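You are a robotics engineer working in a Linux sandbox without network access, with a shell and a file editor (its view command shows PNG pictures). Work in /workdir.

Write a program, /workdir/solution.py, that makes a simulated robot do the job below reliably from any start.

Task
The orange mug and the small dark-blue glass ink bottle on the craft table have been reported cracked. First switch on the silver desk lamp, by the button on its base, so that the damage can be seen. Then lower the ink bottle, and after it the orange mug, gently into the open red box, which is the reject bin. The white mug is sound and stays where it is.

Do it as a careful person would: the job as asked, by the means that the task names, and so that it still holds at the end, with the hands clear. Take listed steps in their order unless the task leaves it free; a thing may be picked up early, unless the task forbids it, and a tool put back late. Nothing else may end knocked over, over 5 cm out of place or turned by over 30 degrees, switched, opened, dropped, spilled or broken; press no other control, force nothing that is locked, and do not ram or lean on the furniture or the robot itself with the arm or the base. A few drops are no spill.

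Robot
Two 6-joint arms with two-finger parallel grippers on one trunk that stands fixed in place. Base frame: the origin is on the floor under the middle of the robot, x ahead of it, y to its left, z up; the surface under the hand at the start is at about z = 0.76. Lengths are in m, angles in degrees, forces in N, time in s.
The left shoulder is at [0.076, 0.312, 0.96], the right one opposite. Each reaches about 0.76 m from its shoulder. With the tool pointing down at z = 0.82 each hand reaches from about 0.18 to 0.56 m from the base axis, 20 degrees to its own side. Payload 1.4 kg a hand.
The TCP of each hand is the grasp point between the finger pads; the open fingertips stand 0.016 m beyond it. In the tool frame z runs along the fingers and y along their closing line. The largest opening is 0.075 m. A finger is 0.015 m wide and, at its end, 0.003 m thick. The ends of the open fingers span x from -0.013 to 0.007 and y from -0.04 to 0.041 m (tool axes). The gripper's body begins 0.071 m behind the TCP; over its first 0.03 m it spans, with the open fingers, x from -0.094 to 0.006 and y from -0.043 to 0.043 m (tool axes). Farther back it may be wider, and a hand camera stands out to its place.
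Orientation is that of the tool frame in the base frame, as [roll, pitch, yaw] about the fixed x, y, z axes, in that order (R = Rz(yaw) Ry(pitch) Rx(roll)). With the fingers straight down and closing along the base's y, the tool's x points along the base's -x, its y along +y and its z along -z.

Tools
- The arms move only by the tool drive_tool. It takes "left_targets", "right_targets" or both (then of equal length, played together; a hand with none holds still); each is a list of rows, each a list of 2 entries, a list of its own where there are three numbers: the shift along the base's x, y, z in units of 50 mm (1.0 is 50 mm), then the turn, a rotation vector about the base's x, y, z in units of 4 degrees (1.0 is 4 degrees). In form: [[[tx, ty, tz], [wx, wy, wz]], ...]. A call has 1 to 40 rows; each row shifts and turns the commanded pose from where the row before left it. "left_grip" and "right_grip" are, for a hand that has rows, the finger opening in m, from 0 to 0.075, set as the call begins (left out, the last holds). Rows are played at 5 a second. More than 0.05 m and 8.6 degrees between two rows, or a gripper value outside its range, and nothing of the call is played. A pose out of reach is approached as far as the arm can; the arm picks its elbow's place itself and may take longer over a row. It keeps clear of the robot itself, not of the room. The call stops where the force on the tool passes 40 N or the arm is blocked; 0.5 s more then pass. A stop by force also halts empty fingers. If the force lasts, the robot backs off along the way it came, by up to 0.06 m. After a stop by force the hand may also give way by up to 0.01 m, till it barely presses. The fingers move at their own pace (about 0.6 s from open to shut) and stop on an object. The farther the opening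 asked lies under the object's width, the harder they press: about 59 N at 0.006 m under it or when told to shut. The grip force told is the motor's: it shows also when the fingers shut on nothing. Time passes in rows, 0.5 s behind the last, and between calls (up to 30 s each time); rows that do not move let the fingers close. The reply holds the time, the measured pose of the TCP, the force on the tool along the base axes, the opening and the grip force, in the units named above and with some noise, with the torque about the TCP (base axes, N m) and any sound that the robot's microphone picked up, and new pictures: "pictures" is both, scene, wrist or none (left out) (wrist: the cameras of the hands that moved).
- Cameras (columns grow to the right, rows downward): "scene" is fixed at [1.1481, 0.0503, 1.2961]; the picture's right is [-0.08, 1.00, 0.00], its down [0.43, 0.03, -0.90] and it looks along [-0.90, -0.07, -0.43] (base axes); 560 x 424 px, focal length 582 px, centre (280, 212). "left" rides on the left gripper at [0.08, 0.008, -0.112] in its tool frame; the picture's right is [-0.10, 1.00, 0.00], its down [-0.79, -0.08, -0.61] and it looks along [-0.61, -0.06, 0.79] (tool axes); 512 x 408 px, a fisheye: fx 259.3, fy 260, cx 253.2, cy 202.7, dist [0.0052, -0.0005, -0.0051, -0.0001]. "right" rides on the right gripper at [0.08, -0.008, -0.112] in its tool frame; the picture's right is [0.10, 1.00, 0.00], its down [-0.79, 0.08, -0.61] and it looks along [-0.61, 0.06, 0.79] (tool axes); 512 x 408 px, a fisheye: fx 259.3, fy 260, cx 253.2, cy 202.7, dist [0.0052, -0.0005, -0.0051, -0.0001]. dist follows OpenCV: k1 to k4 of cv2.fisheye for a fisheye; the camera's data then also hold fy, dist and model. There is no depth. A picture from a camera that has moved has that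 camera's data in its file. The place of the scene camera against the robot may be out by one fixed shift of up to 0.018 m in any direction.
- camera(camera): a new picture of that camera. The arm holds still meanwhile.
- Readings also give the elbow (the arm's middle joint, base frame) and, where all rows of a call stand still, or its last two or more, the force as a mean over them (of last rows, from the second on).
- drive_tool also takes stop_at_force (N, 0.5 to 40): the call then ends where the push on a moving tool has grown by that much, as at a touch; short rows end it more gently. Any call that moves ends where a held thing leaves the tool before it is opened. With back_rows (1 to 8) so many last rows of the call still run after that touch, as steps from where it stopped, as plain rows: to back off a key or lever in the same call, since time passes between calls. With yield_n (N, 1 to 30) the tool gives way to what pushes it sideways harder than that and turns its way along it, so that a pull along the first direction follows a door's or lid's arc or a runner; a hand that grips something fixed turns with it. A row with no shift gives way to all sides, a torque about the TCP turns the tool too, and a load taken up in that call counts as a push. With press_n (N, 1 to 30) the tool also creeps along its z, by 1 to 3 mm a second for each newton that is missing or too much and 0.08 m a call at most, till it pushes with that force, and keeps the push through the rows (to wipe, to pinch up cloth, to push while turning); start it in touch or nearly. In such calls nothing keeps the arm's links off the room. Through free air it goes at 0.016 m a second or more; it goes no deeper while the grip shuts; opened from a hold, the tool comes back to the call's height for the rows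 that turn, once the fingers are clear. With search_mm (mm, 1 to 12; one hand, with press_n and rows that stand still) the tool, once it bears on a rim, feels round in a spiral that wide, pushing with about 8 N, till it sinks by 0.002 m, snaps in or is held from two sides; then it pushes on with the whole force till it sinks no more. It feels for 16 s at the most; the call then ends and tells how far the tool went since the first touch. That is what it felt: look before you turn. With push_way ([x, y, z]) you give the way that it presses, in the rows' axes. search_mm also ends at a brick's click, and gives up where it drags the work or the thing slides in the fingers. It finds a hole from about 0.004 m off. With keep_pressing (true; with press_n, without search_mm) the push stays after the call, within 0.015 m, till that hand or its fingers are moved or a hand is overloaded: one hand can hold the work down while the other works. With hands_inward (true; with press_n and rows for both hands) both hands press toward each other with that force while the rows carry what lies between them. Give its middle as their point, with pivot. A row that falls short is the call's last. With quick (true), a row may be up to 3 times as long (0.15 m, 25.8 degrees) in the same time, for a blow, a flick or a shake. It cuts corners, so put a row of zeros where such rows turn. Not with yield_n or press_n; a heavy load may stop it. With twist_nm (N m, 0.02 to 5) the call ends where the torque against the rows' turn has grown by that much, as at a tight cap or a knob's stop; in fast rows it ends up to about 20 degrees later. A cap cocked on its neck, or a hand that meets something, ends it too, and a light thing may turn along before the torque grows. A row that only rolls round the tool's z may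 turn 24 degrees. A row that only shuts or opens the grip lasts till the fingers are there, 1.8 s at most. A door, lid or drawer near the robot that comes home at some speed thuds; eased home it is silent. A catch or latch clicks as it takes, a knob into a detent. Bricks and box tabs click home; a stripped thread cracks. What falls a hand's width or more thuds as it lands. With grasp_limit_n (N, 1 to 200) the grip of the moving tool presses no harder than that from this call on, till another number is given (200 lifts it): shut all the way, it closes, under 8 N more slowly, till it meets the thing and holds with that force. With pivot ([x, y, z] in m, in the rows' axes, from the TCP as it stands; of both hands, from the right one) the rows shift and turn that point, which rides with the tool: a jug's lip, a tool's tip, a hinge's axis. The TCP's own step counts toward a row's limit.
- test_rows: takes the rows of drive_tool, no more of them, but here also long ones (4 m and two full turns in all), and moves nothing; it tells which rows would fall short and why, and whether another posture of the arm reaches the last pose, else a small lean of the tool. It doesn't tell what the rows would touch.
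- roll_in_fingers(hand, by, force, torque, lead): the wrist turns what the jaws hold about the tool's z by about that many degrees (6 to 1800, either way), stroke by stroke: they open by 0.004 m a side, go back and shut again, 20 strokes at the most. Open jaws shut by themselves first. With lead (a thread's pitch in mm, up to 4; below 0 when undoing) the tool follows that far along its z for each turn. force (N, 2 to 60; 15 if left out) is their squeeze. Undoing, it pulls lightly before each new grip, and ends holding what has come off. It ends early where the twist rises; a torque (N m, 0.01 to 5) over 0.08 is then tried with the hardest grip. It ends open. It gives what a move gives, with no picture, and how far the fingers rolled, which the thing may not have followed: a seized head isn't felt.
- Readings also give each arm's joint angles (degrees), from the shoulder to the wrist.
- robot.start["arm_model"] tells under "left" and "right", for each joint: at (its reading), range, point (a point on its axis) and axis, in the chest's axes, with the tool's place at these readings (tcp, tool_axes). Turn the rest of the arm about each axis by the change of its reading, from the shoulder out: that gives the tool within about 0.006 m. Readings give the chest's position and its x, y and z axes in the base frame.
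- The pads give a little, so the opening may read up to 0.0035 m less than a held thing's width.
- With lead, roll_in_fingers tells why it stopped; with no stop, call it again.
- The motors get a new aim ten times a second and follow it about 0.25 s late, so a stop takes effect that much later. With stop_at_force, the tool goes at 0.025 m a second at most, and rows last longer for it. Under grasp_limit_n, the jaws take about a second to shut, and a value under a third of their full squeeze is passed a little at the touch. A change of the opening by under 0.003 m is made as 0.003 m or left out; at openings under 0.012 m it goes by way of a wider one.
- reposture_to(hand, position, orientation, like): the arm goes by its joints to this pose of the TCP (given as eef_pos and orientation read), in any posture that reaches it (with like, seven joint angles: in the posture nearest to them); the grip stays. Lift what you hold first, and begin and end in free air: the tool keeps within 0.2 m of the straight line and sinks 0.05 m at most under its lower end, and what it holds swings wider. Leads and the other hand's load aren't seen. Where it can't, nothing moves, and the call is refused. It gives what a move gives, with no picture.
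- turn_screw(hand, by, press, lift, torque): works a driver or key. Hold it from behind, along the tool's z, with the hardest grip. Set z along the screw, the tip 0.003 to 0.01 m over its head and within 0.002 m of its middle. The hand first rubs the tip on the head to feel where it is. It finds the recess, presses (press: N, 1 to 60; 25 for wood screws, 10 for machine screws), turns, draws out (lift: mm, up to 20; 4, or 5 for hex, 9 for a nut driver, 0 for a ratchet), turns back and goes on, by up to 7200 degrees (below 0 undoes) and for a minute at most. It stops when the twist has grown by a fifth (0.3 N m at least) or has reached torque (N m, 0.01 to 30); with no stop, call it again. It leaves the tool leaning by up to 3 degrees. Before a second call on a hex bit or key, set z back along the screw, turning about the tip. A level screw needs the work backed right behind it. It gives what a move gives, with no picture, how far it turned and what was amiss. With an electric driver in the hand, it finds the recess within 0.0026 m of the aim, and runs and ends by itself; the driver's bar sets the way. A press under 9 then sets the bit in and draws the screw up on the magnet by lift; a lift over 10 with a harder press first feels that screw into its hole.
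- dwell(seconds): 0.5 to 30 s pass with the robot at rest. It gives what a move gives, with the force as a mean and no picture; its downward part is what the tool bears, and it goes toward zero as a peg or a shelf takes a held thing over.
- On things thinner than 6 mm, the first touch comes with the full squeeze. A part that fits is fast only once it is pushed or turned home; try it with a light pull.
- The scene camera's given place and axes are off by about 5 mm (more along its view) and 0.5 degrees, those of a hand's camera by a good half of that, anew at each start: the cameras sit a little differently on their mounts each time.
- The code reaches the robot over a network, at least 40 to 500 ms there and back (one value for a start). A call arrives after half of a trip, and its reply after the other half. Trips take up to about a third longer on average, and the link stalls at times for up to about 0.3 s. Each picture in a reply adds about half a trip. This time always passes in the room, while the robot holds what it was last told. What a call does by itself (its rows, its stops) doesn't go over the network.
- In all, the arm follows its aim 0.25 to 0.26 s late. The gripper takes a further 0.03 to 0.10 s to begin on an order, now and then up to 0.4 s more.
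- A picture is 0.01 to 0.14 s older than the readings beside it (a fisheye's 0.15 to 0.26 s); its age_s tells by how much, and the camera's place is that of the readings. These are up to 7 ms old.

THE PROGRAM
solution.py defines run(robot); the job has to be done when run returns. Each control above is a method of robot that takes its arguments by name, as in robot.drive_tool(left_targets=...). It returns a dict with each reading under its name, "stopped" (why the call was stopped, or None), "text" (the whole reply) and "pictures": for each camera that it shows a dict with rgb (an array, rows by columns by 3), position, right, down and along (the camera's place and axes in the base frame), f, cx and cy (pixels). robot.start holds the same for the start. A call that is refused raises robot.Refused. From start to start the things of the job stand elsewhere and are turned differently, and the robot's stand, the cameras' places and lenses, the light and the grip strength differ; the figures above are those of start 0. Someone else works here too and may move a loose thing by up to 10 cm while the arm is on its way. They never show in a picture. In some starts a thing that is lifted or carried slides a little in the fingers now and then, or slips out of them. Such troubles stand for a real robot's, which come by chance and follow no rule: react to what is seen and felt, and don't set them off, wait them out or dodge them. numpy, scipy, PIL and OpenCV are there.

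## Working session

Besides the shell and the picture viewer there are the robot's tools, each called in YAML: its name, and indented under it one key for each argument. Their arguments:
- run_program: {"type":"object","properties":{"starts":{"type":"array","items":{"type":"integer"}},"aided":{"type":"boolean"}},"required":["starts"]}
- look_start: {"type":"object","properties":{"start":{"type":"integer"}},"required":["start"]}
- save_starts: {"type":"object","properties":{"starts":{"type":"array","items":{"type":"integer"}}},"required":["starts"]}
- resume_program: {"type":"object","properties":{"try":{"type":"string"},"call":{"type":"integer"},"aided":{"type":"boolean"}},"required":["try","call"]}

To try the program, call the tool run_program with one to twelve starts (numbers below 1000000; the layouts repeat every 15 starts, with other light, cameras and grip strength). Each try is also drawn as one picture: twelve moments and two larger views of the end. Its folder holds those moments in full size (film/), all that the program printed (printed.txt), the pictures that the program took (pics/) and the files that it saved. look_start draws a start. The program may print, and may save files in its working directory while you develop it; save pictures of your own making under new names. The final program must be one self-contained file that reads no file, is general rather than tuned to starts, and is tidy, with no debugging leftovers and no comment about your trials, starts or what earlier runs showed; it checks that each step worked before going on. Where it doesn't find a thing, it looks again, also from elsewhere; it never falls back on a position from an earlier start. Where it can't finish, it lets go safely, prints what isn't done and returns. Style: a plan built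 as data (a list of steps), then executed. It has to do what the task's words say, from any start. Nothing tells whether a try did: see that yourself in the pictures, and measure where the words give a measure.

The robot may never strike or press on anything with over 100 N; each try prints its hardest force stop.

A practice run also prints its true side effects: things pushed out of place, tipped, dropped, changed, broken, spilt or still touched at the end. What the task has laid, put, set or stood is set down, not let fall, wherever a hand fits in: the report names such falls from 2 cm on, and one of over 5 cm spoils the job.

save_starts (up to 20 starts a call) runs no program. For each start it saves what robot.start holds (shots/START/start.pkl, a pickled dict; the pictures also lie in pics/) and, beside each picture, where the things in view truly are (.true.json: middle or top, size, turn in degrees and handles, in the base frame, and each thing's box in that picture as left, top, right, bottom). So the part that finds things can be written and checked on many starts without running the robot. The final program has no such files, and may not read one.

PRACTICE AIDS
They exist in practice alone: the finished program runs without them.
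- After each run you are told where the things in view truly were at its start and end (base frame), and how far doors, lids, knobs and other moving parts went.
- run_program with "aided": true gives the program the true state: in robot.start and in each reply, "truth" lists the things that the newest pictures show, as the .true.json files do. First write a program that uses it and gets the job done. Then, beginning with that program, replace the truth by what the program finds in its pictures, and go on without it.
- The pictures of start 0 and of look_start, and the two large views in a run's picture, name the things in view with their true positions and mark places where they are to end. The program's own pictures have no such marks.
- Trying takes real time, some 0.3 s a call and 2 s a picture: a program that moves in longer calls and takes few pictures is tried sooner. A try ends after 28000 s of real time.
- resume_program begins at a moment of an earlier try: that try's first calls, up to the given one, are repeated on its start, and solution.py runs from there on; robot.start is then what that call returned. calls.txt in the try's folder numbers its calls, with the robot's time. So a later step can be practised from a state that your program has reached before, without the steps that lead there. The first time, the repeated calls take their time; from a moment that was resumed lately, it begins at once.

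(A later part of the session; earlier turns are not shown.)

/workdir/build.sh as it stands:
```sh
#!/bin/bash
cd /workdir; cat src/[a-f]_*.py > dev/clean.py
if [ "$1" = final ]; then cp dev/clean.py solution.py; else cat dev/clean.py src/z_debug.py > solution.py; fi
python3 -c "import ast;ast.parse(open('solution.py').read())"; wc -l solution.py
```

```bash
cd /workdir && cat src/c_arm.py src/d_scene.py
```

```text
# ---------------------------------------------------------------- one arm

class Arm:
    """An arm's readings, kinematics and motions. Poses given to it are true poses: `error` is
    the step from the read pose of the tool to the true one."""

    FRICTION = np.array([0.2, 0.8, 0.75, 0.3, 0.35, 0.25]) * DEG  # how far joints trail their aim
    STRAIGHTEST_ELBOW = 24 * DEG

    def __init__(self, robot, side):
        self.robot, self.side = robot, side
        start = robot.start
        model = start["arm_model"][side]
        chest = Pose(np.array(start["chest axes"], float).T, np.array(start["chest position"], float))
        self.live = [k for k, (low, high) in enumerate(model["range"]) if high > low]
        self.rest = np.array(model["at"])[self.live] * DEG
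        self.limits = np.array(model["range"])[self.live].T * DEG
        self.limits[0, 2] = self.STRAIGHTEST_ELBOW
        self.pivots = chest.points(np.array(model["point"])[self.live])
        self.hinges = unit(np.array(model["axis"])[self.live] @ chest.axes.T)
        tool = Rotation.from_matrix(np.array(model["tool_axes"]).T).as_matrix()
        self.rest_tool = chest @ Pose(tool, np.array(model["tcp"]))
        self.error = np.zeros(6)
        self.held, self.hold = None, None  # the thing in the fingers and its pose in the tool's frame
        self.read(start)
        self.command = self.reading
        self.stated_mount = self.mount = self.reading.inverse() @ camera_pose(start["pictures"][side])

    def read(self, reply):
        angles = Rotation.from_euler("xyz", reply[self.side + "_orientation"], degrees=True)
        self.reading = Pose(angles.as_matrix(), np.array(reply[self.side + "_eef_pos"], float))
        self.joints = np.array(reply[self.side + "_joint angles"])[self.live] * DEG
        self.gap = reply[self.side + "_finger_gap"]

    @property
    def pose(self):
        return self.reading.moved(self.error)

    def outward(self, point):
        """The heading from the shoulder to a point."""
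        return bearing(point - self.pivots[0])

    def forward(self, joints):
        """The tool's pose and the joints' points and axes."""
        chain = Pose(np.eye(3), np.zeros(3))
        points, axes = [], []
        for k, (pivot, hinge) in enumerate(zip(self.pivots, self.hinges)):
            swing = turn(np.multiply.outer(joints[..., k] - self.rest[k], hinge))
            chain = chain @ Pose(swing, pivot - swing @ pivot)
            points.append(chain.point(pivot))
            axes.append(chain.axes @ hinge)
        return chain @ self.rest_tool, np.stack(points, -2), np.stack(axes, -2)

    def solve(self, goal, rounds=16):
        """Joint angles for poses as read, and by how much they miss."""
        joints = np.broadcast_to(self.joints, goal.origin.shape[:-1] + (6,))
        for _ in range(rounds):
            tool, points, axes = self.forward(joints)
            twist = 0.5 * np.cross(tool.axes, goal.axes, axis=-2).sum(axis=-1)
            miss = np.concatenate([0.2 * twist, goal.origin - tool.origin], -1)
            slopes = np.concatenate([0.2 * axes, np.cross(axes, tool.origin[..., None, :] - points)], -1)
            normal = slopes @ np.swapaxes(slopes, -1, -2) + 1e-4 * np.eye(6)
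            change = np.linalg.solve(normal, slopes @ miss[..., None])[..., 0]
            change /= np.maximum(1, np.abs(change).max(axis=-1, keepdims=True) / 0.5)
            joints = np.clip(joints + change, *self.limits)
        return joints, np.linalg.norm(miss, axis=-1)

    def drive(self, aims, grip=None, pause=2, **options):
        """Play a list of commanded poses, then pause for some rows. Gives the reason for a stop."""
        aims = [self.command] + aims + (aims[-1:] or [self.command]) * pause
        if grip is not None:
            options[self.side + "_grip"] = float(np.clip(grip, 0, OPEN))
        for first in range(0, len(aims) - 1, 40):
            part = aims[first:first + 41]
            steps = [a.step_to(b) for a, b in zip(part, part[1:])]
            rows = [[(s[3:] / 0.05).tolist(), (s[:3] / (4 * DEG)).tolist()] for s in steps]
            reply = self.robot.drive_tool(**{self.side + "_targets": rows}, **options)
            self.read(reply)
            self.command = self.reading if reply["stopped"] else part[-1]
            if self.held and (self.gap < GRIPS[self.held].least_gap or "left the tool" in (reply["stopped"] or "")):
                lost, self.held = self.held, None
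                raise Trouble(f"the {lost} slipped out of the fingers")
            if reply["stopped"]:
                return reply["stopped"]
        if np.abs(self.command.step_to(self.reading) * [0.3, 0.3, 0.3, 1, 1, 1]).max() > 0.035:
            self.command = self.reading
            return "the hand fell short"
        return None

    @staticmethod
    def line(start, end, pace):
        """Poses from start to end that ease in and out; pace is the mean length of a row."""
        step = start.step_to(end)
        count = int(max(np.linalg.norm(step[3:]) / pace, np.linalg.norm(step[:3]) / (3 * pace))) + 1
        return [start.moved(step * (1 - np.cos(np.pi * (k + 1) / count)) / 2) for k in range(count)]

    def swing(self, goal, **options):
        """Go to a pose in free air, roughly."""
        pace = 0.018 if self.held else 0.028
        return self.drive(self.line(self.command, goal.moved(-self.error), pace), **options)

    def glide(self, goal, **options):
        """Go straight to a pose nearby, with each joint's aim leading by its friction."""
        aim = goal.moved(-self.error)
        now, wanted, pulled = (self.solve(pose, 8)[0] for pose in (self.reading, aim, self.command))
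        way, pull = np.sign(wanted - now), np.clip(pulled - now, -2.2 * DEG, 2.2 * DEG)
        lead = np.where(np.abs(wanted - now) > 0.08 * DEG, way * np.maximum(way * pull, self.FRICTION), pull)
        start, end = (pose.moved(self.forward(q)[0].step_to(self.forward(q + lead)[0]))
                      for pose, q in ((self.reading, now), (aim, wanted)))
        return self.drive(self.line(self.command, start, 0.02) + self.line(start, end, 0.01), **options)

    def settle(self, goal, within=0.002, **options):
        """Glide to a pose and take out what is left over."""
        for _ in range(3):
            stop = self.glide(goal, **options)
            if stop or self.distance(goal) < within:
                return stop
        return None

    def touch(self, depth, force):
        """Go down slowly by depth at most; true if the hand met that force."""
        count = int(depth / 0.004) + 1
        aims = [self.command.shifted(-UP * depth * (k + 1) / count) for k in range(count)]
        return bool(self.drive(aims, pause=1, stop_at_force=force))

    def grip(self, gap, **options):
        self.drive([], grip=gap, pause=6, **options)

    def distance(self, goal):
        return np.linalg.norm(goal.origin - self.pose.origin)

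    def view(self):
        """A new picture, and the tool's read pose that goes with it."""
        picture = self.robot.camera(camera=self.side)["pictures"][self.side]
        return View(picture, self.mount.inverse(), self.gap), camera_pose(picture) @ self.stated_mount.inverse()

    def calibrate_mount(self):
        """Find where the camera truly sits, from the open fingertips in its picture."""
        view, _ = self.view()
        tips = [("dark", finger(side, self.gap, [0.016, 0.0])) for side in (-1, 1)]
        tool = self.stated_mount.inverse()
        shift, _, (met,) = view.fit(np.zeros(3), np.eye(3) * 0.003 ** 2, lambda x: [tool.shifted(x)],
                                    [(tips, np.zeros(view.size, bool))], [8, 5, 3, 2])
        if met > 0.45:
            self.mount = tool.shifted(shift).inverse()
        return met > 0.45


# ---------------------------------------------------------------- what stands where

HEIGHTS = {"box": BOX_HEIGHT, "mug": MUG_HEIGHT, "bottle": BOTTLE_HEIGHT, "lamp": 0.04}
SEED_COLOURS = {"box": "red", "mug": "orange", "bottle": "blue"}
TURNS = {"box": np.arange(-40, 50, 10) * DEG, "mug": np.arange(-180, 180, 15) * DEG, "bottle": [0.0]}
BOX_OPENING = [(None, grid([-0.08, 0.08], [-0.08, 0.08], [BOX_HEIGHT]))]
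FLOOR = TABLE + BOX_WALL


def on_level(view, camera, pixel, level):
    """Where a pixel's ray meets a level plane within the arms' range, else None."""
    ray = camera.axes @ view.ray(pixel)
    if ray[2] < -0.15:
        point = camera.origin + ray * (level - camera.origin[2]) / ray[2]
        if 0.15 < point[0] < 0.8 and abs(point[1]) < 0.65:
            return point
    return None


class Scene:
    """A Kalman filter over both hands' errors and each thing's place (x, y, yaw)."""

    SLOTS = {"left": slice(0, 6), "right": slice(6, 12), "box": slice(12, 15),
             "mug": slice(15, 18), "bottle": slice(18, 21), "lamp": slice(21, 24)}

    def __init__(self):
        self.state = np.zeros(24)
        self.spread = np.diag(([3 * DEG] * 3 + [0.006] * 3) * 2 + [0.05, 0.05, 0.3] * 4) ** 2
        self.known = set()
        self.last_look = {}

    def place(self, name):
        return self.state[self.SLOTS[name]]

    def in_box(self, name, place=None):
        if name == "box" or "box" not in self.known or (place is None and name not in self.known):
            return False
        place = self.place(name) if place is None else place
        return np.abs(self.pose("box").inverse().point([place[0], place[1], 0])[:2]).max() < BOX_HALF

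    def pose(self, name, place=None):
        x, y, yaw = place = self.place(name) if place is None else place
        return Pose(yawed(yaw), np.array([x, y, FLOOR if self.in_box(name, place) else TABLE]))

    def middle(self, name, place=None):
        return self.pose(name, place).point(UP * HEIGHTS[name] / 2)

    def restart(self, name, place, doubt=0.05):
        """Take a thing to be newly put at about this place."""
        slot = self.SLOTS[name]
        self.state[slot] = place
        self.spread[slot, :] = self.spread[:, slot] = 0
        self.spread[slot, slot] = np.diag([doubt, doubt, 0.3]) ** 2
        self.known.add(name)

    def loosen(self, name, doubts):
        self.spread[self.SLOTS[name], self.SLOTS[name]] += np.diag(doubts) ** 2

    def hidden(self, view, camera, name, places, blind):
        """The pixels in which other things may cover this one."""
        hidden, into = blind.copy(), camera.inverse()
        if name not in places:
            return hidden
        away = {n: np.linalg.norm(self.middle(n, p) - camera.origin) for n, p in places.items()}
        for other, place in places.items():
            pose = into @ self.pose(other, place)
            if other == "box" and self.in_box(name, places[name]):
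                hidden |= view.cover(SHAPES["box"], pose) & ~view.cover(BOX_OPENING, pose, 0)
            elif other != "lamp" and (away[other] < away[name] or (name == "box" and self.in_box(other, place))):
                hidden |= view.cover(SHAPES[other], pose)
        return hidden

    def slide(self, view, camera, name, place, hidden, reach):
        """The best match near a place: its score, its place and the share in sight."""
        into = camera.inverse()
        score, shift, sight = view.match(SHAPES[name], into @ self.pose(name, place), hidden, reach)
        middle = self.middle(name, place)
        point = on_level(view, camera, view.project(into.point(middle)) + shift, middle[2])
        return (0.0, place, sight) if point is None else (score, np.r_[point[:2], place[2]], sight)

    def search(self, view, camera, name, place, hidden, reach):
        """Like slide, but over all turns too; the given turn is kept unless another fits better."""
        _, place, _ = self.slide(view, camera, name, place, hidden, reach)
        tries = [self.slide(view, camera, name, place + [0, 0, extra], hidden, 10) for extra in TURNS[name]]
        return tries[np.argmax([t[0] + 0.01 * (extra == 0) for t, extra in zip(tries, TURNS[name])])]

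    def find(self, view, camera, name, hidden, blind):
        """Where the picture shows a thing, first trying where it was; None if it does not."""
        best = (0.0, None, 0.0)
        if name in self.known:
            best = self.search(view, camera, name, self.place(name).copy(), hidden, 30)
            if best[0] > 0.7:
                return best[1]
        for pixel, _, _ in view.blobs(SEED_COLOURS[name], blind)[:5]:
            point = on_level(view, camera, pixel, TABLE + HEIGHTS[name] / 2)
            if point is not None:
                found = self.search(view, camera, name, np.r_[point[:2], self.place(name)[2]], blind, 40)
                if found[0] > max(best[0] + 0.05, 0.6) and found[2] > 0.6:
                    best = found
        return best[1] if best[0] > 0.55 else None

    def find_lamp(self, view, camera, hidden):
        """Look for a dark spot of the button's size with the edge of the lamp's base round it."""
        yaws = np.arange(0, 360, 4) * DEG
        rings = Pose(yawed(yaws), np.zeros((len(yaws), 3))).points(SHAPES["lamp"][0][1] - BUTTON + 0.003 * UP)
        best, place = 0.33, None
        for pixel, area, size in view.blobs("spot", hidden):
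            button = on_level(view, camera, pixel, TABLE + BUTTON[2] - 0.003)
            if button is None or area < 0.55 * size.prod() or size.max() > 2 * size.min():
                continue
            sight = button - camera.origin
            if not 0.4 < area / (np.pi * (0.0075 * view.focal[0] / np.linalg.norm(sight)) ** 2) < 2.0:
                continue
            scales = np.arange(0.88, 1.13, 0.03)[:, None, None, None]
            support = view.ring_support((rings + scales * sight) @ camera.axes, hidden).max(axis=0)
            if support.max() > best:
                best, yaw = support.max(), yaws[support.argmax()]
                place = np.r_[(button - yawed(yaw) @ BUTTON)[:2], yaw]
        return place

    def has_moved(self, view, camera_at, name, place):
        """Whether a thing shows farther from its old place than the doubts about both allow."""
        def pixel(state):
            return view.project(camera_at(state).inverse().point(self.middle(name, state[self.SLOTS[name]])))

        expected = pixel(self.state)
        slopes = np.column_stack([(pixel(self.state + 1e-5 * e) - expected) / 1e-5 for e in np.eye(24)])
        off = view.project(camera_at(self.state).inverse().point(self.middle(name, place))) - expected
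        return off @ np.linalg.solve(slopes @ self.spread @ slopes.T + 4 * np.eye(2), off) > 14

    def follow_hold(self, view, arm):
        """Measure how the held thing sits in the fingers; true if it was seen."""
        parts, pose = SHAPES[arm.held], arm.mount.inverse() @ arm.hold
        middle = pose.point(UP * HEIGHTS[arm.held] / 2)
        score, shift, _ = view.match(parts, pose, view.blind, 30)
        if score < 0.3:
            return False
        guess = np.r_[0, 0, 0, view.ray(view.project(middle) + shift) * np.linalg.norm(middle) - middle]
        centred = Pose(pose.axes, middle)

        def posed(step):
            return [centred.moved(step) @ centred.inverse() @ pose]

        step, _, (met,) = view.fit(np.zeros(6), np.diag([0.15] * 3 + [0.01] * 3) ** 2, posed,
                                   [(parts, view.blind)], [14, 10, 6, 4, 2.5], guess)
        if met > 0.4:
            arm.hold = arm.mount @ posed(step)[0]
        return met > 0.4

    def look(self, arm, follow=True):
        """Take a picture with a hand's camera and update from it. Gives the names of what it showed."""
        view, reading = arm.view()
        way = np.linalg.norm(reading.origin - self.last_look.get(arm.side, reading.origin))
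        self.last_look[arm.side] = reading.origin
        self.loosen(arm.side, [(0.15 + 2 * way) * DEG] * 3 + [0.001 + 0.02 * way] * 3)
        for name in SHAPES:
            self.loosen(name, [0.0007, 0.0007, 0.01])

        def camera_at(state):
            return reading.moved(state[self.SLOTS[arm.side]]) @ arm.mount

        seen, blind = set(), view.blind
        if arm.held:
            if follow and self.follow_hold(view, arm):
                seen.add(arm.held)
            blind = blind | view.cover(SHAPES[arm.held], arm.mount.inverse() @ arm.hold, 5)

        camera = camera_at(self.state)
        places = {name: self.place(name).copy() for name in self.known}
        found = {}
        for name in SHAPES:
            if name != arm.held:
                hidden = self.hidden(view, camera, name, places, blind)
                place = (self.find_lamp(view, camera, hidden) if name == "lamp"
                         else self.find(view, camera, name, hidden, blind))
                if place is not None:
                    places[name] = found[name] = place
        hidden = {name: self.hidden(view, camera, name, places, blind) for name in found}
        before = self.state, self.spread, self.known
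        while found:
            self.state, self.spread, self.known = (item.copy() for item in before)
            for name, place in found.items():
                place[2] = self.place(name)[2] + (place[2] - self.place(name)[2] + np.pi) % (2 * np.pi) - np.pi
                if (name not in self.known or abs(place[2] - self.place(name)[2]) > 12 * DEG
                        or self.has_moved(view, camera_at, name, place)):
                    self.restart(name, place)
            guess = self.state.copy()
            for name, place in found.items():
                guess[self.SLOTS[name]] = place

            def posed(state):
                into = camera_at(state).inverse()
                return [into @ self.pose(name, state[self.SLOTS[name]]) for name in found]

            self.state, self.spread, met = view.fit(self.state, self.spread, posed,
                                                    [(SHAPES[n], hidden[n]) for n in found], [7, 5, 3, 2], guess)
            if min(met) > 0.4:
                break
            del found[list(found)[np.argmin(met)]]
        else:
            self.state, self.spread, self.known = before
        arm.error = self.state[self.SLOTS[arm.side]].copy()
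        return seen | set(found)
```

```bash
cd /workdir && cat src/e_plan.py src/f_job.py src/z_debug.py
```

```text
# ---------------------------------------------------------------- choosing poses

# pad: the point between the pads, in the thing's frame, for a hand with heading 0 (either side).
Grip = namedtuple("Grip", "opening force pad leans hover least_gap most_gap")
GRIPS = {
    "bottle": Grip(OPEN, 40, (0.0, 0.0, 0.026), np.arange(10, 42, 4) * DEG, 0.06, 0.044, 0.057),
    "mug": Grip(0.038, 60, (0.0, 0.029, 0.069), np.arange(20, 58, 4) * DEG, 0.045, 0.002, 0.022),
}
PAD = np.array([-0.004, 0.0, 0.008])

# The lamp above its base as (start, end, radius), with y the way that its arm points.
LAMP_TURN = -147.4 * DEG
LAMP_RODS = [([0, 0, 0.03], [0, -0.048, 0.285], 0.018), ([0, -0.02, 0.07], [0, -0.04, 0.17], 0.008),
             ([0, -0.048, 0.285], [0, 0.17, 0.425], 0.018), ([0, 0.185, 0.43], [0, 0.2, 0.39], 0.035),
             ([0, 0.222, 0.345], [0, 0.215, 0.36], 0.07)]
STAND_MIDDLE, STAND_HALF = np.array([0.0, 0.0, 0.84]), np.array([0.163, 0.435, 0.031])


def to_rod(points, start, end, radius):
    axis = np.subtract(end, start)
    share = np.clip((points - start) @ axis / (axis @ axis), 0, 1)
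    return np.linalg.norm(points - start - share[..., None] * axis, axis=-1) - radius


def to_solid(*outsides):
    """Distance to a solid, from the distances beyond each of its pairs of faces."""
    outsides = np.stack(outsides)
    return np.linalg.norm(np.maximum(outsides, 0), axis=0) + np.minimum(outsides.max(axis=0), 0)


def to_thing(name, points):
    """Distance to a thing from points in its frame. "handle" is the mug's handle alone."""
    x, y, z = np.moveaxis(points, -1, 0)
    if name == "box":
        wall = to_solid(np.abs(x) - BOX_HALF, np.abs(y) - BOX_HALF) + BOX_WALL / 2
        return to_solid(np.abs(wall) - BOX_WALL / 2, z - BOX_HEIGHT)
    if name == "bottle":
        return np.minimum(to_solid(np.hypot(x, y) - BOTTLE_RADIUS, z - 0.05),
                          to_solid(np.hypot(x, y) - 0.016, z - BOTTLE_HEIGHT))
    if name == "lamp":
        points = points @ yawed(LAMP_TURN)
        return np.min([to_rod(points, *r) for r in LAMP_RODS], axis=0)
    if name == "lamp base":
        return to_solid(np.hypot(x, y) - 0.085, z - 0.025)
    handle = to_solid(np.abs(x - 0.054) - 0.02, np.abs(y) - 0.006, z - 0.081)
    return handle if name == "handle" else np.minimum(handle, to_solid(np.hypot(x, y) - MUG_RADIUS, z - MUG_HEIGHT))


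def balls(points, radius):
    return np.c_[points, np.full(len(points), radius)]


def hand_balls(gap):
    """The hand as balls (x, y, z, radius) in the tool's frame."""
    fingers = [finger(side, gap, [0.016, 0.004, -0.008, -0.02, -0.032, -0.044, -0.056, -0.07], 4) for side in (-1, 1)]
    return np.vstack([balls(np.vstack(fingers), 0.0),
                      balls(grid([-0.08, -0.044, -0.008], [-0.05, -0.025, 0, 0.025, 0.05], [-0.085]), 0.016),
                      balls(grid([-0.044, -0.075], [0], [-0.115, -0.15, -0.18]), 0.034),
                      balls(grid([0.0, 0.025, 0.05, 0.07], [0], [-0.13]), 0.014),
                      balls(grid([0.093], [-0.008, 0.008], [-0.128]), 0.02)])


def load_balls(name):
    """A carried thing as balls in its own frame."""
    if name == "bottle":
        return balls(lathe((BOTTLE_RADIUS, 0), (BOTTLE_RADIUS, 0.04), sides=16), 0.0)
    return np.vstack([balls(lathe(*[(MUG_RADIUS, z) for z in (0, 0.04, 0.075)], sides=20), 0.0),
                      balls(HANDLE, 0.006)])


def clearance(scene, arm, poses, gap, at=None):
    """For tool poses, the least room round the hand, its load and the forearm, and the least
    room of a joint to its limits (a millimetre to the degree). at names the thing being worked on."""
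    aims = Pose(turn(-arm.error[:3]) @ poses.axes, poses.origin - arm.error[3:])
    joints, miss = arm.solve(aims)
    slack = np.minimum(joints - arm.limits[0], arm.limits[1] - joints).min(axis=-1) / DEG * 0.001 - 3 * miss
    hand = hand_balls(gap)
    if arm.held:
        load = load_balls(arm.held)
        hand = np.vstack([hand, np.c_[arm.hold.points(load[:, :3]), load[:, 3]]])
    links = arm.forward(joints)[1]
    forearm = [links[:, 3] + share * (links[:, 2] - links[:, 3]) for share in (0, 0.2, 0.4, 0.6)]
    points = np.concatenate([poses.points(hand[:, :3]), np.stack(forearm, 1)], axis=1)
    room = np.minimum(to_solid(*np.moveaxis(np.abs(points - STAND_MIDDLE) - STAND_HALF, -1, 0)),
                      points[..., 2] - TABLE + 0.03)
    for name in scene.known - {arm.held}:
        local = scene.pose(name).inverse().points(points)
        solids = {"lamp": ["lamp"], "mug": ["handle"], "bottle": []}[name] if name == at else [name]
        for solid in solids + ["lamp base"] * (name == "lamp" != at):
            room = np.minimum(room, to_thing(solid, local))
    return (room - np.r_[hand[:, 3], [0.042] * 4]).min(axis=-1), slack


def best_pose(scene, arm, poses, gap, rise, merit, at=None, enough=0.02):
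    """The pose with the most room, there and on the way down to it, plus merit; and its room."""
    room, slack = clearance(scene, arm, poses, gap, at)
    score = np.minimum(room, enough) + 0.5 * np.minimum(slack, 0.025) + merit
    short = np.argsort(-score)[:150]
    room_above, slack_above = clearance(scene, arm, poses.pick(short).shifted(rise * UP), gap, at)
    room = np.minimum(np.minimum(room[short], room_above), 10 * slack[short] + 0.002)
    away = np.array([np.linalg.norm(arm.pose.step_to(poses.pick(k)) * [0.1, 0.1, 0.1, 1, 1, 0]) for k in short])
    score = np.minimum(room, enough) + 0.5 * np.minimum(np.minimum(slack[short], slack_above + 0.01), 0.025)
    best = np.argmax(score + merit[short] - 0.004 * np.tanh(away / 0.015))
    return poses.pick(short[best]), room[best]


def choose_press(scene, arm):
    button = scene.pose("lamp").point(BUTTON)
    turns, leans = grid(np.arange(-70, 80, 10) * DEG, np.arange(20, 45, 5) * DEG).T
    axes = tool_axes(np.round(arm.outward(button), 1) + turns, leans)
    merit = -0.01 * np.abs(turns) - 0.02 * leans
    return best_pose(scene, arm, Pose(axes, button - axes @ FINGERTIP), 0.0, 0.04, merit, "lamp", 0.035)


def grasp_pose(scene, name, headings, leans, sides):
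    """The bottle is taken round its body, the mug by its wall with one finger inside."""
    grip, axes = GRIPS[name], tool_axes(headings, leans)
    ahead = 0.03 * (leans - 21 * DEG) * (name == "mug")  # centres the slanted finger in the mug
    offsets = np.stack([ahead, sides * grip.pad[1], np.full_like(ahead, grip.pad[2])], -1)
    return Pose(axes, Pose(yawed(headings), scene.pose(name).origin).point(offsets) - axes @ PAD)


def choose_grasp(scene, arm, name):
    grip = GRIPS[name]
    turns, leans, sides = grid(np.arange(-60, 70, 10) * DEG, grip.leans, [-1, 1] if name == "mug" else [1]).T
    poses = grasp_pose(scene, name, np.round(arm.outward(scene.pose(name).origin), 1) + turns, leans, sides)
    merit = -0.006 * np.abs(turns) - 0.015 * leans
    return best_pose(scene, arm, poses, grip.opening, grip.hover, merit, name)


def upright(arm):
    """The tool's pose relative to the spot that its load stands upright on, at heading 0."""
    standing = arm.pose @ arm.hold
    level = turn(np.cross(standing.axes[:, 2], UP))
    axes = level @ arm.pose.axes
    axes = yawed(-bearing(np.cross(axes[:, 1], UP))) @ axes
    return Pose(axes, -axes @ arm.hold.origin)


def choose_spot(scene, arm):
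    """Where to set the load down in the box; the bottle leaves as much room as it can for the mug."""
    box = scene.pose("box")
    spots = np.arange(-0.042, 0.043, 0.007)
    options = grid(spots, spots, np.arange(-180, 180, 10) * DEG)
    turns = (scene.place("box")[2] + options[:, 2] - arm.outward(box.origin) + np.pi) % (2 * np.pi) - np.pi
    options, turns = options[np.abs(turns) < 75 * DEG], turns[np.abs(turns) < 75 * DEG]
    feet = box.points(np.c_[options[:, :2], np.full(len(options), BOX_WALL)])
    poses = Pose(yawed(arm.outward(box.origin) + turns), feet) @ upright(arm)
    merit = -0.002 * np.abs(turns)
    if arm.held == "bottle":
        merit += 0.25 * np.linalg.norm(np.abs(options[:, :2]) + 0.03, axis=1)
    return best_pose(scene, arm, poses, release_gap(arm), 0.04, merit, enough=0.016)


def release_gap(arm):
    return min(OPEN, arm.gap + (0.012 if arm.held == "bottle" else 0.016))


def choose_route(scene, arm, goal, at=None):
    """Waypoints to a pose: straight if there is room, else by way of higher or nearer places."""
    start = arm.pose
    step = start.step_to(goal)
    back = -yawed(arm.outward(start.origin + step[3:] / 2))[:, 0]
    routes = [[goal]]
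    for share, turned, up, near in grid([0, 0.5, 1], [0, 0.5, 1], [-0.06, 0, 0.05, 0.1], [0, 0.05, 0.1]):
        via = start.moved(np.r_[step[:3] * turned, step[3:] * share + up * UP + near * back])
        if via.origin[2] > min(start.origin[2], goal.origin[2]) - 0.001:
            routes.append([via, goal])

    def judge(route):
        legs = list(zip([start] + route, route))
        poses = [a.moved(a.step_to(b) * share) for a, b in legs for share in np.linspace(0, 1, 9)]
        room, slack = clearance(scene, arm, Pose(*map(np.array, zip(*poses))), arm.gap, at)
        wanted = np.minimum(0.025, np.linspace(room[0], room[-1], len(room)))
        lack = np.max(wanted - room) + np.max(np.minimum(0.003, min(slack[0], slack[-1])) - slack).clip(0)
        return max(lack, 0), sum(np.linalg.norm(b.origin - a.origin) for a, b in legs)

    if judge(routes[0])[0] < 0.004:
        return routes[0]
    return min(routes, key=lambda route: np.dot(judge(route), [1, 0.03]))


# ---------------------------------------------------------------- the steps

# Places to look from with the right hand: position, heading and lean.
LOOKOUTS = [((0.23, -0.19, 1.05), 5, 14), ((0.33, -0.08, 1.03), 15, 25), ((0.26, -0.07, 1.05), 30, 15),
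            ((0.38, -0.24, 1.03), 35, 28), ((0.33, -0.26, 1.04), -10, 20), ((0.42, -0.12, 1.04), 15, 22)]
ABOVE_THINGS = TABLE + 0.15


class Job:
    def __init__(self, robot):
        self.left, self.right = Arm(robot, "left"), Arm(robot, "right")
        self.scene = Scene()
        self.taken_from = None

    def travel(self, arm, goal, at=None, **options):
        for pose in choose_route(self.scene, arm, goal, at):
            stop = arm.swing(pose, **options)
            if stop:
                raise Trouble(f"the {arm.side} hand was stopped on its way: {stop}")

    def rise(self, arm, height=ABOVE_THINGS):
        """Straight up clear of the things, and toward the shoulder where the reach is short."""
        for _ in range(4):
            left = height - arm.pose.origin[2]
            if left < 0.012:
                return
            back = -yawed(arm.outward(arm.pose.origin))[:, 0]
            shifts = min(left, 0.05) * UP + np.outer(np.arange(0, 0.06, 0.005), back)
            poses = Pose(np.repeat(arm.pose.axes[None], len(shifts), 0), arm.pose.origin + shifts)
            slack = clearance(self.scene, arm, poses, arm.gap)[1]
            straight = np.argmax(slack > min(0.008, slack.max() - 0.001))
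            if straight == 0 and left > 0.05:
                top = arm.pose.shifted(left * UP)
                if clearance(self.scene, arm, Pose(top.axes[None], top.origin[None]), arm.gap)[1][0] > 0.008:
                    arm.glide(top)
                    continue
            arm.glide(poses.pick(straight))

    def lookout(self, number):
        position, heading, lean = LOOKOUTS[number]
        self.rise(self.right)
        self.travel(self.right, Pose(tool_axes(heading * DEG, lean * DEG), np.array(position)))
        return self.scene.look(self.right)

    def seek(self, *names):
        """Look from one place after another until these things have been seen."""
        missing = set(names)
        for number in range(len(LOOKOUTS)):
            missing -= self.lookout(number)
            if not missing:
                return
        raise Trouble("cannot find the " + " or the ".join(sorted(missing)))

    def survey(self):
        uncalibrated = [arm for arm in (self.left, self.right) if not arm.calibrate_mount()]
        seen = self.lookout(0)
        if self.right in uncalibrated:
            self.right.calibrate_mount()
        seen |= self.lookout(1)
        if set(SHAPES) - seen:
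            self.seek(*set(SHAPES) - seen)

    def home_in(self, arm, name, choose, stages, gap):
        """Come near the pose that choose() gives, through stages of (up, back, tolerance), looking
        and choosing anew at each, and beginning again if the thing has moved."""
        goal, stage = choose()[0], 0
        for _ in range(len(stages) + 6):
            up, back, tolerance = stages[stage]
            offset = up * UP - back * yawed(arm.outward(goal.origin))[:, 0]
            if arm.distance(goal.shifted(offset)) > 0.08 or stage == 0:
                self.travel(arm, goal.shifted(offset), grip=gap)
            elif arm.settle(goal.shifted(offset), stop_at_force=14):
                self.rise(arm)
                stage = 0
                continue
            if name not in self.scene.look(arm):
                raise Trouble(f"the {name} is not where it was")
            old, (goal, room) = goal, choose()
            change = np.linalg.norm(old.step_to(goal) * [0.05, 0.05, 0.05, 1, 1, 1])
            if change > 0.025:
                self.rise(arm, goal.origin[2] + stages[0][0])
                stage = 0
            elif change < tolerance:
                stage += 1
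                if stage == len(stages):
                    if room < 0.001:
                        raise Trouble(f"there is no room for the hand at the {name}")
                    return goal
        raise Trouble(f"the hand does not come to rest over the {name}")

    def lamp_glow(self, arm):
        """Brightness and warmth of the table under the lamp's head."""
        view, reading = arm.view()
        lamp = self.scene.pose("lamp") @ Pose(yawed(LAMP_TURN), np.zeros(3))
        spots = lamp.points(grid(np.arange(-0.1, 0.1, 0.01), np.arange(0.1, 0.3, 0.01), [0]))
        pixels = view.project((reading.moved(arm.error) @ arm.mount).inverse().points(spots))
        pixels = pixels[sample((~view.blind).astype(np.float32), pixels) > 0.99]
        if len(pixels) < 20:
            raise Trouble("cannot see the table under the lamp")
        return np.median(sample(view.rgb.mean(axis=2), pixels))

    def switch_on_lamp(self):
        arm, scene = self.left, self.scene
        self.rise(arm)
        for force in (12, 20, 28, 34, 38, 38):
            goal = self.home_in(arm, "lamp", lambda: choose_press(scene, arm),
                                [(0.12, 0.1, 0.025), (0.06, 0.02, 0.01), (0.025, 0.0, 0.003)], 0.0)
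            over = arm.pose
            dim = self.lamp_glow(arm)
            arm.settle(goal.shifted(0.008 * UP), 0.0015, stop_at_force=14)
            arm.touch(0.02 + force * 0.002, force)
            arm.glide(over)
            lit = self.lamp_glow(arm)
            print("glow", dim, lit)
            if lit > min(1.15 * dim, (dim + 255) / 2):
                self.park_left()
                return
        raise Trouble("the lamp stays dark")

    def park_left(self):
        arm = self.left
        self.rise(arm)
        position = arm.pivots[0] * [1, 1, 0] + [0.2, 0.1, 0.98]
        self.travel(arm, Pose(tool_axes(15 * DEG, 20 * DEG), position))

    def take(self, name):
        arm, scene, grip = self.right, self.scene, GRIPS[name]
        stages = [(grip.hover + 0.045, 0.04, 0.025), (grip.hover, 0.0, 0.005)]
        goal = self.home_in(arm, name, lambda: choose_grasp(scene, arm, name), stages, grip.opening)
        relative = scene.pose(name).origin - goal.origin
        for _ in range(4):
            arm.settle(goal, 0.0025, stop_at_force=12)
            if name not in scene.look(arm):
                raise Trouble(f"the {name} is not between the fingers")
            goal = Pose(goal.axes, scene.pose(name).origin - relative)
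            off = goal.origin - arm.pose.origin
            if np.linalg.norm(off) < 0.005:
                break
            if np.linalg.norm(off[:2]) > 0.012:
                raise Trouble(f"the {name} has moved")
        else:
            raise Trouble(f"the fingers do not get round the {name}")
        arm.grip(0.0, grasp_limit_n=grip.force)
        if not grip.least_gap < arm.gap < grip.most_gap:
            arm.grip(grip.opening)
            raise Trouble(f"the fingers did not close on the {name}")
        self.taken_from = arm.pose
        arm.held, arm.hold = name, arm.pose.inverse() @ scene.pose(name)
        scene.known.discard(name)
        scene.loosen(arm.side, [0.5 * DEG] * 3 + [0.003] * 3)
        self.rise(arm, arm.pose.origin[2] + BOX_HEIGHT + 0.03)
        if name not in scene.look(arm):
            print("hold not seen")

    def foot_height(self):
        """How far the load's lowest point is above the table."""
        arm = self.right
        return (arm.pose @ arm.hold).points(load_balls(arm.held)[:, :3])[:, 2].min() - TABLE

    def set_down(self, level):
        """Lower the load until it is felt to stand at this height, then let go and rise."""
        arm = self.right
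        for force in (4, 6, 9):
            arm.touch(self.foot_height() - level + 0.018, force)
            if self.foot_height() < level + 0.005:
                break
        if self.foot_height() > level + 0.012:
            raise Trouble(f"something is in the way of the {arm.held}")
        name, gap, pose = arm.held, release_gap(arm), arm.pose @ arm.hold
        arm.held = None
        arm.grip(gap)
        self.scene.restart(name, np.r_[pose.origin[:2], bearing(pose.axes[:, 0])], 0.01)
        self.rise(arm)

    def lower_into_box(self):
        arm, scene = self.right, self.scene
        stages = [(BOX_HEIGHT + 0.04, 0.03, 0.025), (BOX_HEIGHT + 0.015, 0.0, 0.005)]
        goal = self.home_in(arm, "box", lambda: choose_spot(scene, arm), stages, None)
        box = scene.pose("box")
        arm.settle(goal.shifted(0.018 * UP), 0.004, stop_at_force=10)
        if "box" in scene.look(arm, follow=False) and np.linalg.norm(scene.pose("box").origin - box.origin) > 0.012:
            raise Trouble("the box has moved")
        self.set_down(BOX_WALL)

    def inspect_box(self, *names):
        """Look into the box from above; true if these things are seen in it."""
        arm, scene = self.right, self.scene
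        missing = set(names)
        for turned, back in ((0, 0.04), (40, 0.0), (-40, 0.0), (0, -0.04)):
            middle = scene.pose("box").origin
            heading = arm.outward(middle)
            position = middle + 0.22 * UP - back * yawed(heading)[:, 0]
            self.rise(arm)
            self.travel(arm, Pose(tool_axes(heading + turned * DEG, 12 * DEG), position), grip=OPEN)
            missing -= scene.look(arm)
            if not missing:
                return all(scene.in_box(name) for name in names)
        return False

    def put_in_box(self, name):
        if self.right.held != name:
            self.take(name)
        self.lower_into_box()
        if not self.inspect_box(name):
            raise Trouble(f"the {name} is not seen in the box")

    def clear_hands(self):
        self.lookout(0)

    def recover(self, names):
        """After trouble: get clear and look at the things anew."""
        for arm in (self.left, self.right):
            self.rise(arm, ABOVE_THINGS + 0.05 * bool(arm.held))
        self.seek(*(set(names) - {self.right.held}))

    def let_go(self):
        arm = self.right
        if arm.held:
            self.travel(arm, self.taken_from.shifted(0.1 * UP))
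            arm.glide(self.taken_from.shifted(0.02 * UP), stop_at_force=8)
            self.set_down(self.foot_height() - 0.02)


Step = namedtuple("Step", "task action arguments needs")
PLAN = [
    Step("find the things on the table", Job.survey, (), ()),
    Step("switch on the desk lamp", Job.switch_on_lamp, (), ("lamp",)),
    Step("lower the ink bottle into the red box", Job.put_in_box, ("bottle",), ("bottle", "box")),
    Step("lower the orange mug into the red box", Job.put_in_box, ("mug",), ("mug", "box")),
    Step("take the hands clear", Job.clear_hands, (), ()),
]
TRIES = 5


def run(robot):
    job = Job(robot)
    for number, step in enumerate(PLAN):
        for attempt in range(TRIES):
            try:
                if attempt:
                    job.recover(step.needs)
                step.action(job, *step.arguments)
                print("Done:", step.task)
                break
            except (Trouble, robot.Refused) as trouble:
                print(f"Trouble ({step.task}): {trouble}")
        else:
            job.let_go()
            print("Not done:", "; ".join(s.task for s in PLAN[number:]))
            return


# ---- debug hooks (development only)
import copy, pickle, time
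_DBG = dict(truth={}, looks=[], n=0)
def _true_places():
    T = _DBG["truth"]; P = {}
    for n, k in (("box", "open gift box"), ("mug", "gift mug"), ("bottle", "blue ink bottle")):
        if k in T:
            t = T[k]; a = t["yaw"] * DEG; c = np.array(t["centre"])
            if n == "mug": c = c - 0.0195 * np.array([np.cos(a), np.sin(a), 0])
            P[n] = np.r_[c[:2], a, c[2] - {"box": .04, "mug": .045, "bottle": .034}[n], t["tilt"]]
    if "desk lamp switch" in T and "desk lamp" in T:
        a = T["desk lamp"]["yaw"] * DEG + np.arctan2(-0.03, 0.047); b = np.array(T["desk lamp switch"]["centre"])
        P["lamp"] = np.r_[(b - yawed(a) @ BUTTON)[:2], a, TABLE, 0]
    return P
class _Robot:
    def __init__(s, r):
        s.r, s.start, s.Refused = r, r.start, r.Refused; s.note(r.start)
    def note(s, rep):
        for t in rep.get("truth") or []: _DBG["truth"][t["name"]] = t
    def camera(s, **k):
        rep = s.r.camera(**k); _DBG["n"] += 1; s.note(rep); _DBG["pic"] = rep["pictures"][k["camera"]]; return rep
    def drive_tool(s, **k):
        rep = s.r.drive_tool(**k); _DBG["n"] += 1; s.note(rep); _DBG["rep"] = rep; return rep
_drive, _look, _run, _best = Arm.drive, Scene.look, run, best_pose
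def _d(self, aims, grip=None, pause=2, **o):
    import sys
    who = [sys._getframe(i).f_code.co_name for i in (1, 2, 3)]; goal = sys._getframe(1).f_locals.get("goal"); stop = "?"
    try:
        stop = _drive(self, aims, grip, pause, **o); return stop
    finally:
        r = _DBG["rep"]; heard = [l for l in r["text"].split("\n") if l.startswith("heard")]
        off = "" if goal is None else "off %s" % ((self.pose.origin - goal.origin) * 1000).round(1)
        print(f"#{_DBG['n']} t={r['clock']} {self.side[0]} {'<'.join(who)} at {self.pose.origin.round(3)} {off} gap {self.gap} F {r[self.side + '_force']} q3 {self.joints[2] / DEG:.0f}",
              "foot %.1f" % ((((self.pose @ self.hold).points(load_balls(self.held)[:, :3])[:, 2].min()) - TABLE) * 1000) if self.held else "", (r["stopped"] or stop or "")[:75], *heard)
def _l(self, arm, **k):
    snap = copy.deepcopy(self.__dict__), {a: copy.deepcopy(b) for a, b in arm.__dict__.items() if a != "robot"}
    t0 = time.process_time(); seen = _look(self, arm, **k); P = _true_places(); out = []
    for n in sorted(seen):
        if n == arm.held:
            p = arm.pose @ arm.hold; e = p.origin - (P[n][[0, 1, 3]] if n in P else 0)
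            out.append(f"HELD {n} {(e * 1000).round(0)} tilt {np.arccos(min(1, p.axes[2, 2])) / DEG:.0f}/{P[n][4] if n in P else ''} in tool {(arm.hold.origin * 1000).round(0)}")
        elif n in P:
            e = self.place(n) - P[n][:3]; per = {"box": np.pi / 2, "bottle": 1e-9}.get(n, 2 * np.pi)
            out.append(f"{n}({e[0] * 1000:.0f},{e[1] * 1000:.0f},{((e[2] + per / 2) % per - per / 2) / DEG:.0f})" + (f"TILT{P[n][4]}" if P[n][4] > 3 else ""))
        else: out.append(f"{n}{(self.place(n) * [1000, 1000, 1 / DEG]).round(0)}")
    for n, p in P.items():
        old = _DBG.setdefault("old", {}).get(n)
        if old is not None and n != arm.held and np.linalg.norm(old[:2] - p[:2]) > 0.0025: out.append(f"TRULYMOVED {n} {((p - old)[:2] * 1000).round(0)} {(p - old)[2] / DEG:.0f}deg")
        _DBG["old"][n] = p
    print(f"#{_DBG['n']}   LOOK {arm.side[0]} err {(arm.error[:3] / DEG).round(1)} {(arm.error[3:] * 1000).round(0)}", *out, f"{time.process_time() - t0:.1f}s")
    pickle.dump(dict(scene=snap[0], arm=snap[1], k=k, pic=_DBG["pic"], truth=P, raw=copy.deepcopy(_DBG["truth"])) if 0 else dict(scene=snap[0], arm={a: (tuple(b) if isinstance(b, Pose) else b) for a, b in snap[1].items()}, k=k, pic={a: b for a, b in _DBG["pic"].items() if a != "rgb"}, truth=P), open(f"look{_DBG['n']:03d}.pkl", "wb"))
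    return seen
def best_pose(scene, arm, poses, *a, **k):
    t0 = time.process_time(); p, room = _best(scene, arm, poses, *a, **k)
    print(f"      plan {p.origin.round(3)} heading {bearing(np.cross(p.axes[:, 1], UP)) / DEG:.0f} lean {np.arccos(-p.axes[2, 2]) / DEG:.0f} room {room * 1000:.0f} {time.process_time() - t0:.1f}s"); return p, room
Arm.drive, Scene.look = _d, _l
def run(robot):
    _run(_Robot(robot))
```

```bash
cd /workdir && ./build.sh
```

```text
1182 solution.py
```

run_program:
  starts: [0]
  aided: true

```text
start 0: the program ran to its end; ended at 241 s after 142 calls; force stops 0; side effects: none; picture: runs/005_start0/film.png
truly, at the start (base frame, m): desk lamp switch middle [0.453, 0.227, 0.782], slid to -0.0 (shut 0.0, open 0.002); blue ink bottle middle [0.42, 0.06, 0.794], turned -90.0 degrees; open gift box middle [0.466, -0.138, 0.8], turned 173.0 degrees; gift mug middle [0.523, 0.052, 0.805], turned -167.0 degrees; transfer mug middle [0.499, -0.34, 0.805], turned 0.0 degrees; roll of washi tape middle [0.65, -0.28, 0.767], turned -90.0 degrees; roll of washi tape middle [0.65, -0.18, 0.767], turned -90.0 degrees; roll of washi tape middle [0.68, -0.23, 0.767], turned -90.0 degrees; memo pad middle [0.69, -0.4, 0.764], turned -91.0 degrees; lid middle [0.42, 0.06, 0.823], turned -90.0 degrees; desk lamp middle [0.5, 0.299, 0.988], turned -180.0 degrees; marker pen middle [0.64, -0.04, 0.769], turned -82.0 degrees; memo pad middle [0.7, -0.51, 0.764], turned -94.0 degrees
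truly, at the end (base frame, m): desk lamp switch middle [0.453, 0.227, 0.782], slid to -0.0 (shut 0.0, open 0.002); blue ink bottle middle [0.442, -0.138, 0.798], turned -92.0 degrees; open gift box middle [0.466, -0.138, 0.8], turned 173.0 degrees; gift mug middle [0.523, 0.052, 0.805], turned -167.0 degrees; lid middle [0.442, -0.138, 0.827], turned -92.0 degrees; glue stick middle [0.66, 0.08, 0.808], turned -90.0 degrees; marker pen middle [0.64, -0.04, 0.769], turned -82.0 degrees; pencil middle [0.685, -0.04, 0.764], turned -95.0 degrees; desk lamp middle [0.5, 0.299, 0.988], turned 180.0 degrees; roll of washi tape middle [0.65, -0.18, 0.767], turned -90.0 degrees; roll of washi tape middle [0.68, -0.23, 0.767], turned -90.0 degrees; leather coaster middle [0.805, 0.005, 0.762], turned -90.0 degrees; invitation box middle [0.685, 0.25, 0.766], turned -93.0 degrees; leather coaster middle [0.8, 0.12, 0.762], turned -90.0 degrees; leather coaster middle [0.8, -0.11, 0.762], turned -90.0 degrees; roll of washi tape middle [0.65, -0.28, 0.767], turned -90.0 degrees
truly, parts that move: desk lamp switch slides from 0 (shut) to 2 (open) mm: -0 at the start, -0 to -0 on the way, -0 at the end
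.5, 2.5, 0.9] q3 57  stopped in row 3 (right hand): the force on the tool changed by as much as 
Trouble (lower the orange mug into the red box): the hand does not come to rest over the mug
#129 t=223.3 r swing<travel<lookout at [ 0.231 -0.187  1.054] off [1.4 2.6 3.7] gap 0.0382 F [2.2, 0.2, 1.3] q3 98  
#130   LOOK r err [ 1.9 -2.1  1.1] [-2. -2.  5.] bottle(6,-6,-0) box(5,-6,2) mug(2,-4,3) 0.2s
      plan [0.556 0.026 0.833] heading 24 lean 36 room 17 0.0s
#131 t=227.7 r swing<travel<home_in at [0.517 0.005 0.929] off [-4.8  0.8  5.6] gap 0.0382 F [-5.3, -3.4, -1.5] q3 58  
#132   LOOK r err [ 1.6 -2.6  2.3] [-2. -1.  3.] box(5,-6,2) lamp(188,178,21) mug(2,-4,3) 0.2s
      plan [0.556 0.026 0.833] heading 24 lean 36 room 17 0.0s
#133 t=230.4 r glide<settle<home_in at [0.528 0.01  0.908] off [-28.1 -15.3  30. ] gap 0.0382 F [2.4, 3.3, -0.1] q3 54  stopped in row 5 (right hand): the force on the tool changed by as much as 
#134 t=231.7 r swing<travel<home_in at [0.524 0.006 0.919] off [ 1.6  2.2 -4.2] gap 0.0382 F [4.5, 3.1, -0.7] q3 55  
#135   LOOK r err [ 1.2 -3.   2.2] [-3.  0.  2.] box(5,-6,2) lamp(-6,-17,-8) mug(2,-5,3) 0.3s
      plan [0.556 0.025 0.833] heading 24 lean 36 room 17 0.0s
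#136 t=233.8 r glide<settle<home_in at [0.525 0.007 0.92 ] off [-30.9 -17.8  41.8] gap 0.0382 F [-1.2, -0.8, -0.5] q3 54  stopped in row 3 (right hand): the force on the tool changed by as much as 
#137 t=235.1 r swing<travel<home_in at [0.521 0.002 0.913] off [ -1.4  -0.7 -10.2] gap 0.0382 F [5.8, 4.1, 0.8] q3 56  
#138   LOOK r err [ 1.1 -3.1  2.1] [-2.  0.  2.] box(5,-5,2) lamp(-6,-18,-8) mug(2,-5,3) 0.3s
      plan [0.556 0.025 0.833] heading 24 lean 36 room 17 0.0s
#139 t=237.4 r glide<settle<home_in at [0.523 0.005 0.908] off [-32.1 -20.2  29.9] gap 0.0382 F [2.8, 2.0, 0.2] q3 54  stopped in row 3 (right hand): the force on the tool changed by as much as 
#140 t=238.7 r swing<travel<home_in at [0.521 0.003 0.918] off [-1.  -0.3 -5.6] gap 0.0382 F [5.9, 3.4, 0.3] q3 56  
#141   LOOK r err [ 1.2 -3.1  2.1] [-2. -0.  1.] box(5,-5,2) mug(2,-5,3) 0.3s
      plan [0.556 0.025 0.833] heading 24 lean 36 room 17 0.0s
#142 t=241.1 r glide<settle<home_in at [0.522 0.004 0.91 ] off [-33.3 -21.5  31.7] gap 0.0382 F [3.7, 3.1, -0.1] q3 56  stopped in row 4 (right hand): the force on the tool changed by as much as 
Trouble (lower the orange mug into the red box): the hand does not come to rest over the mug
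Not done: lower the orange mug into the red box; take the hands clear
```

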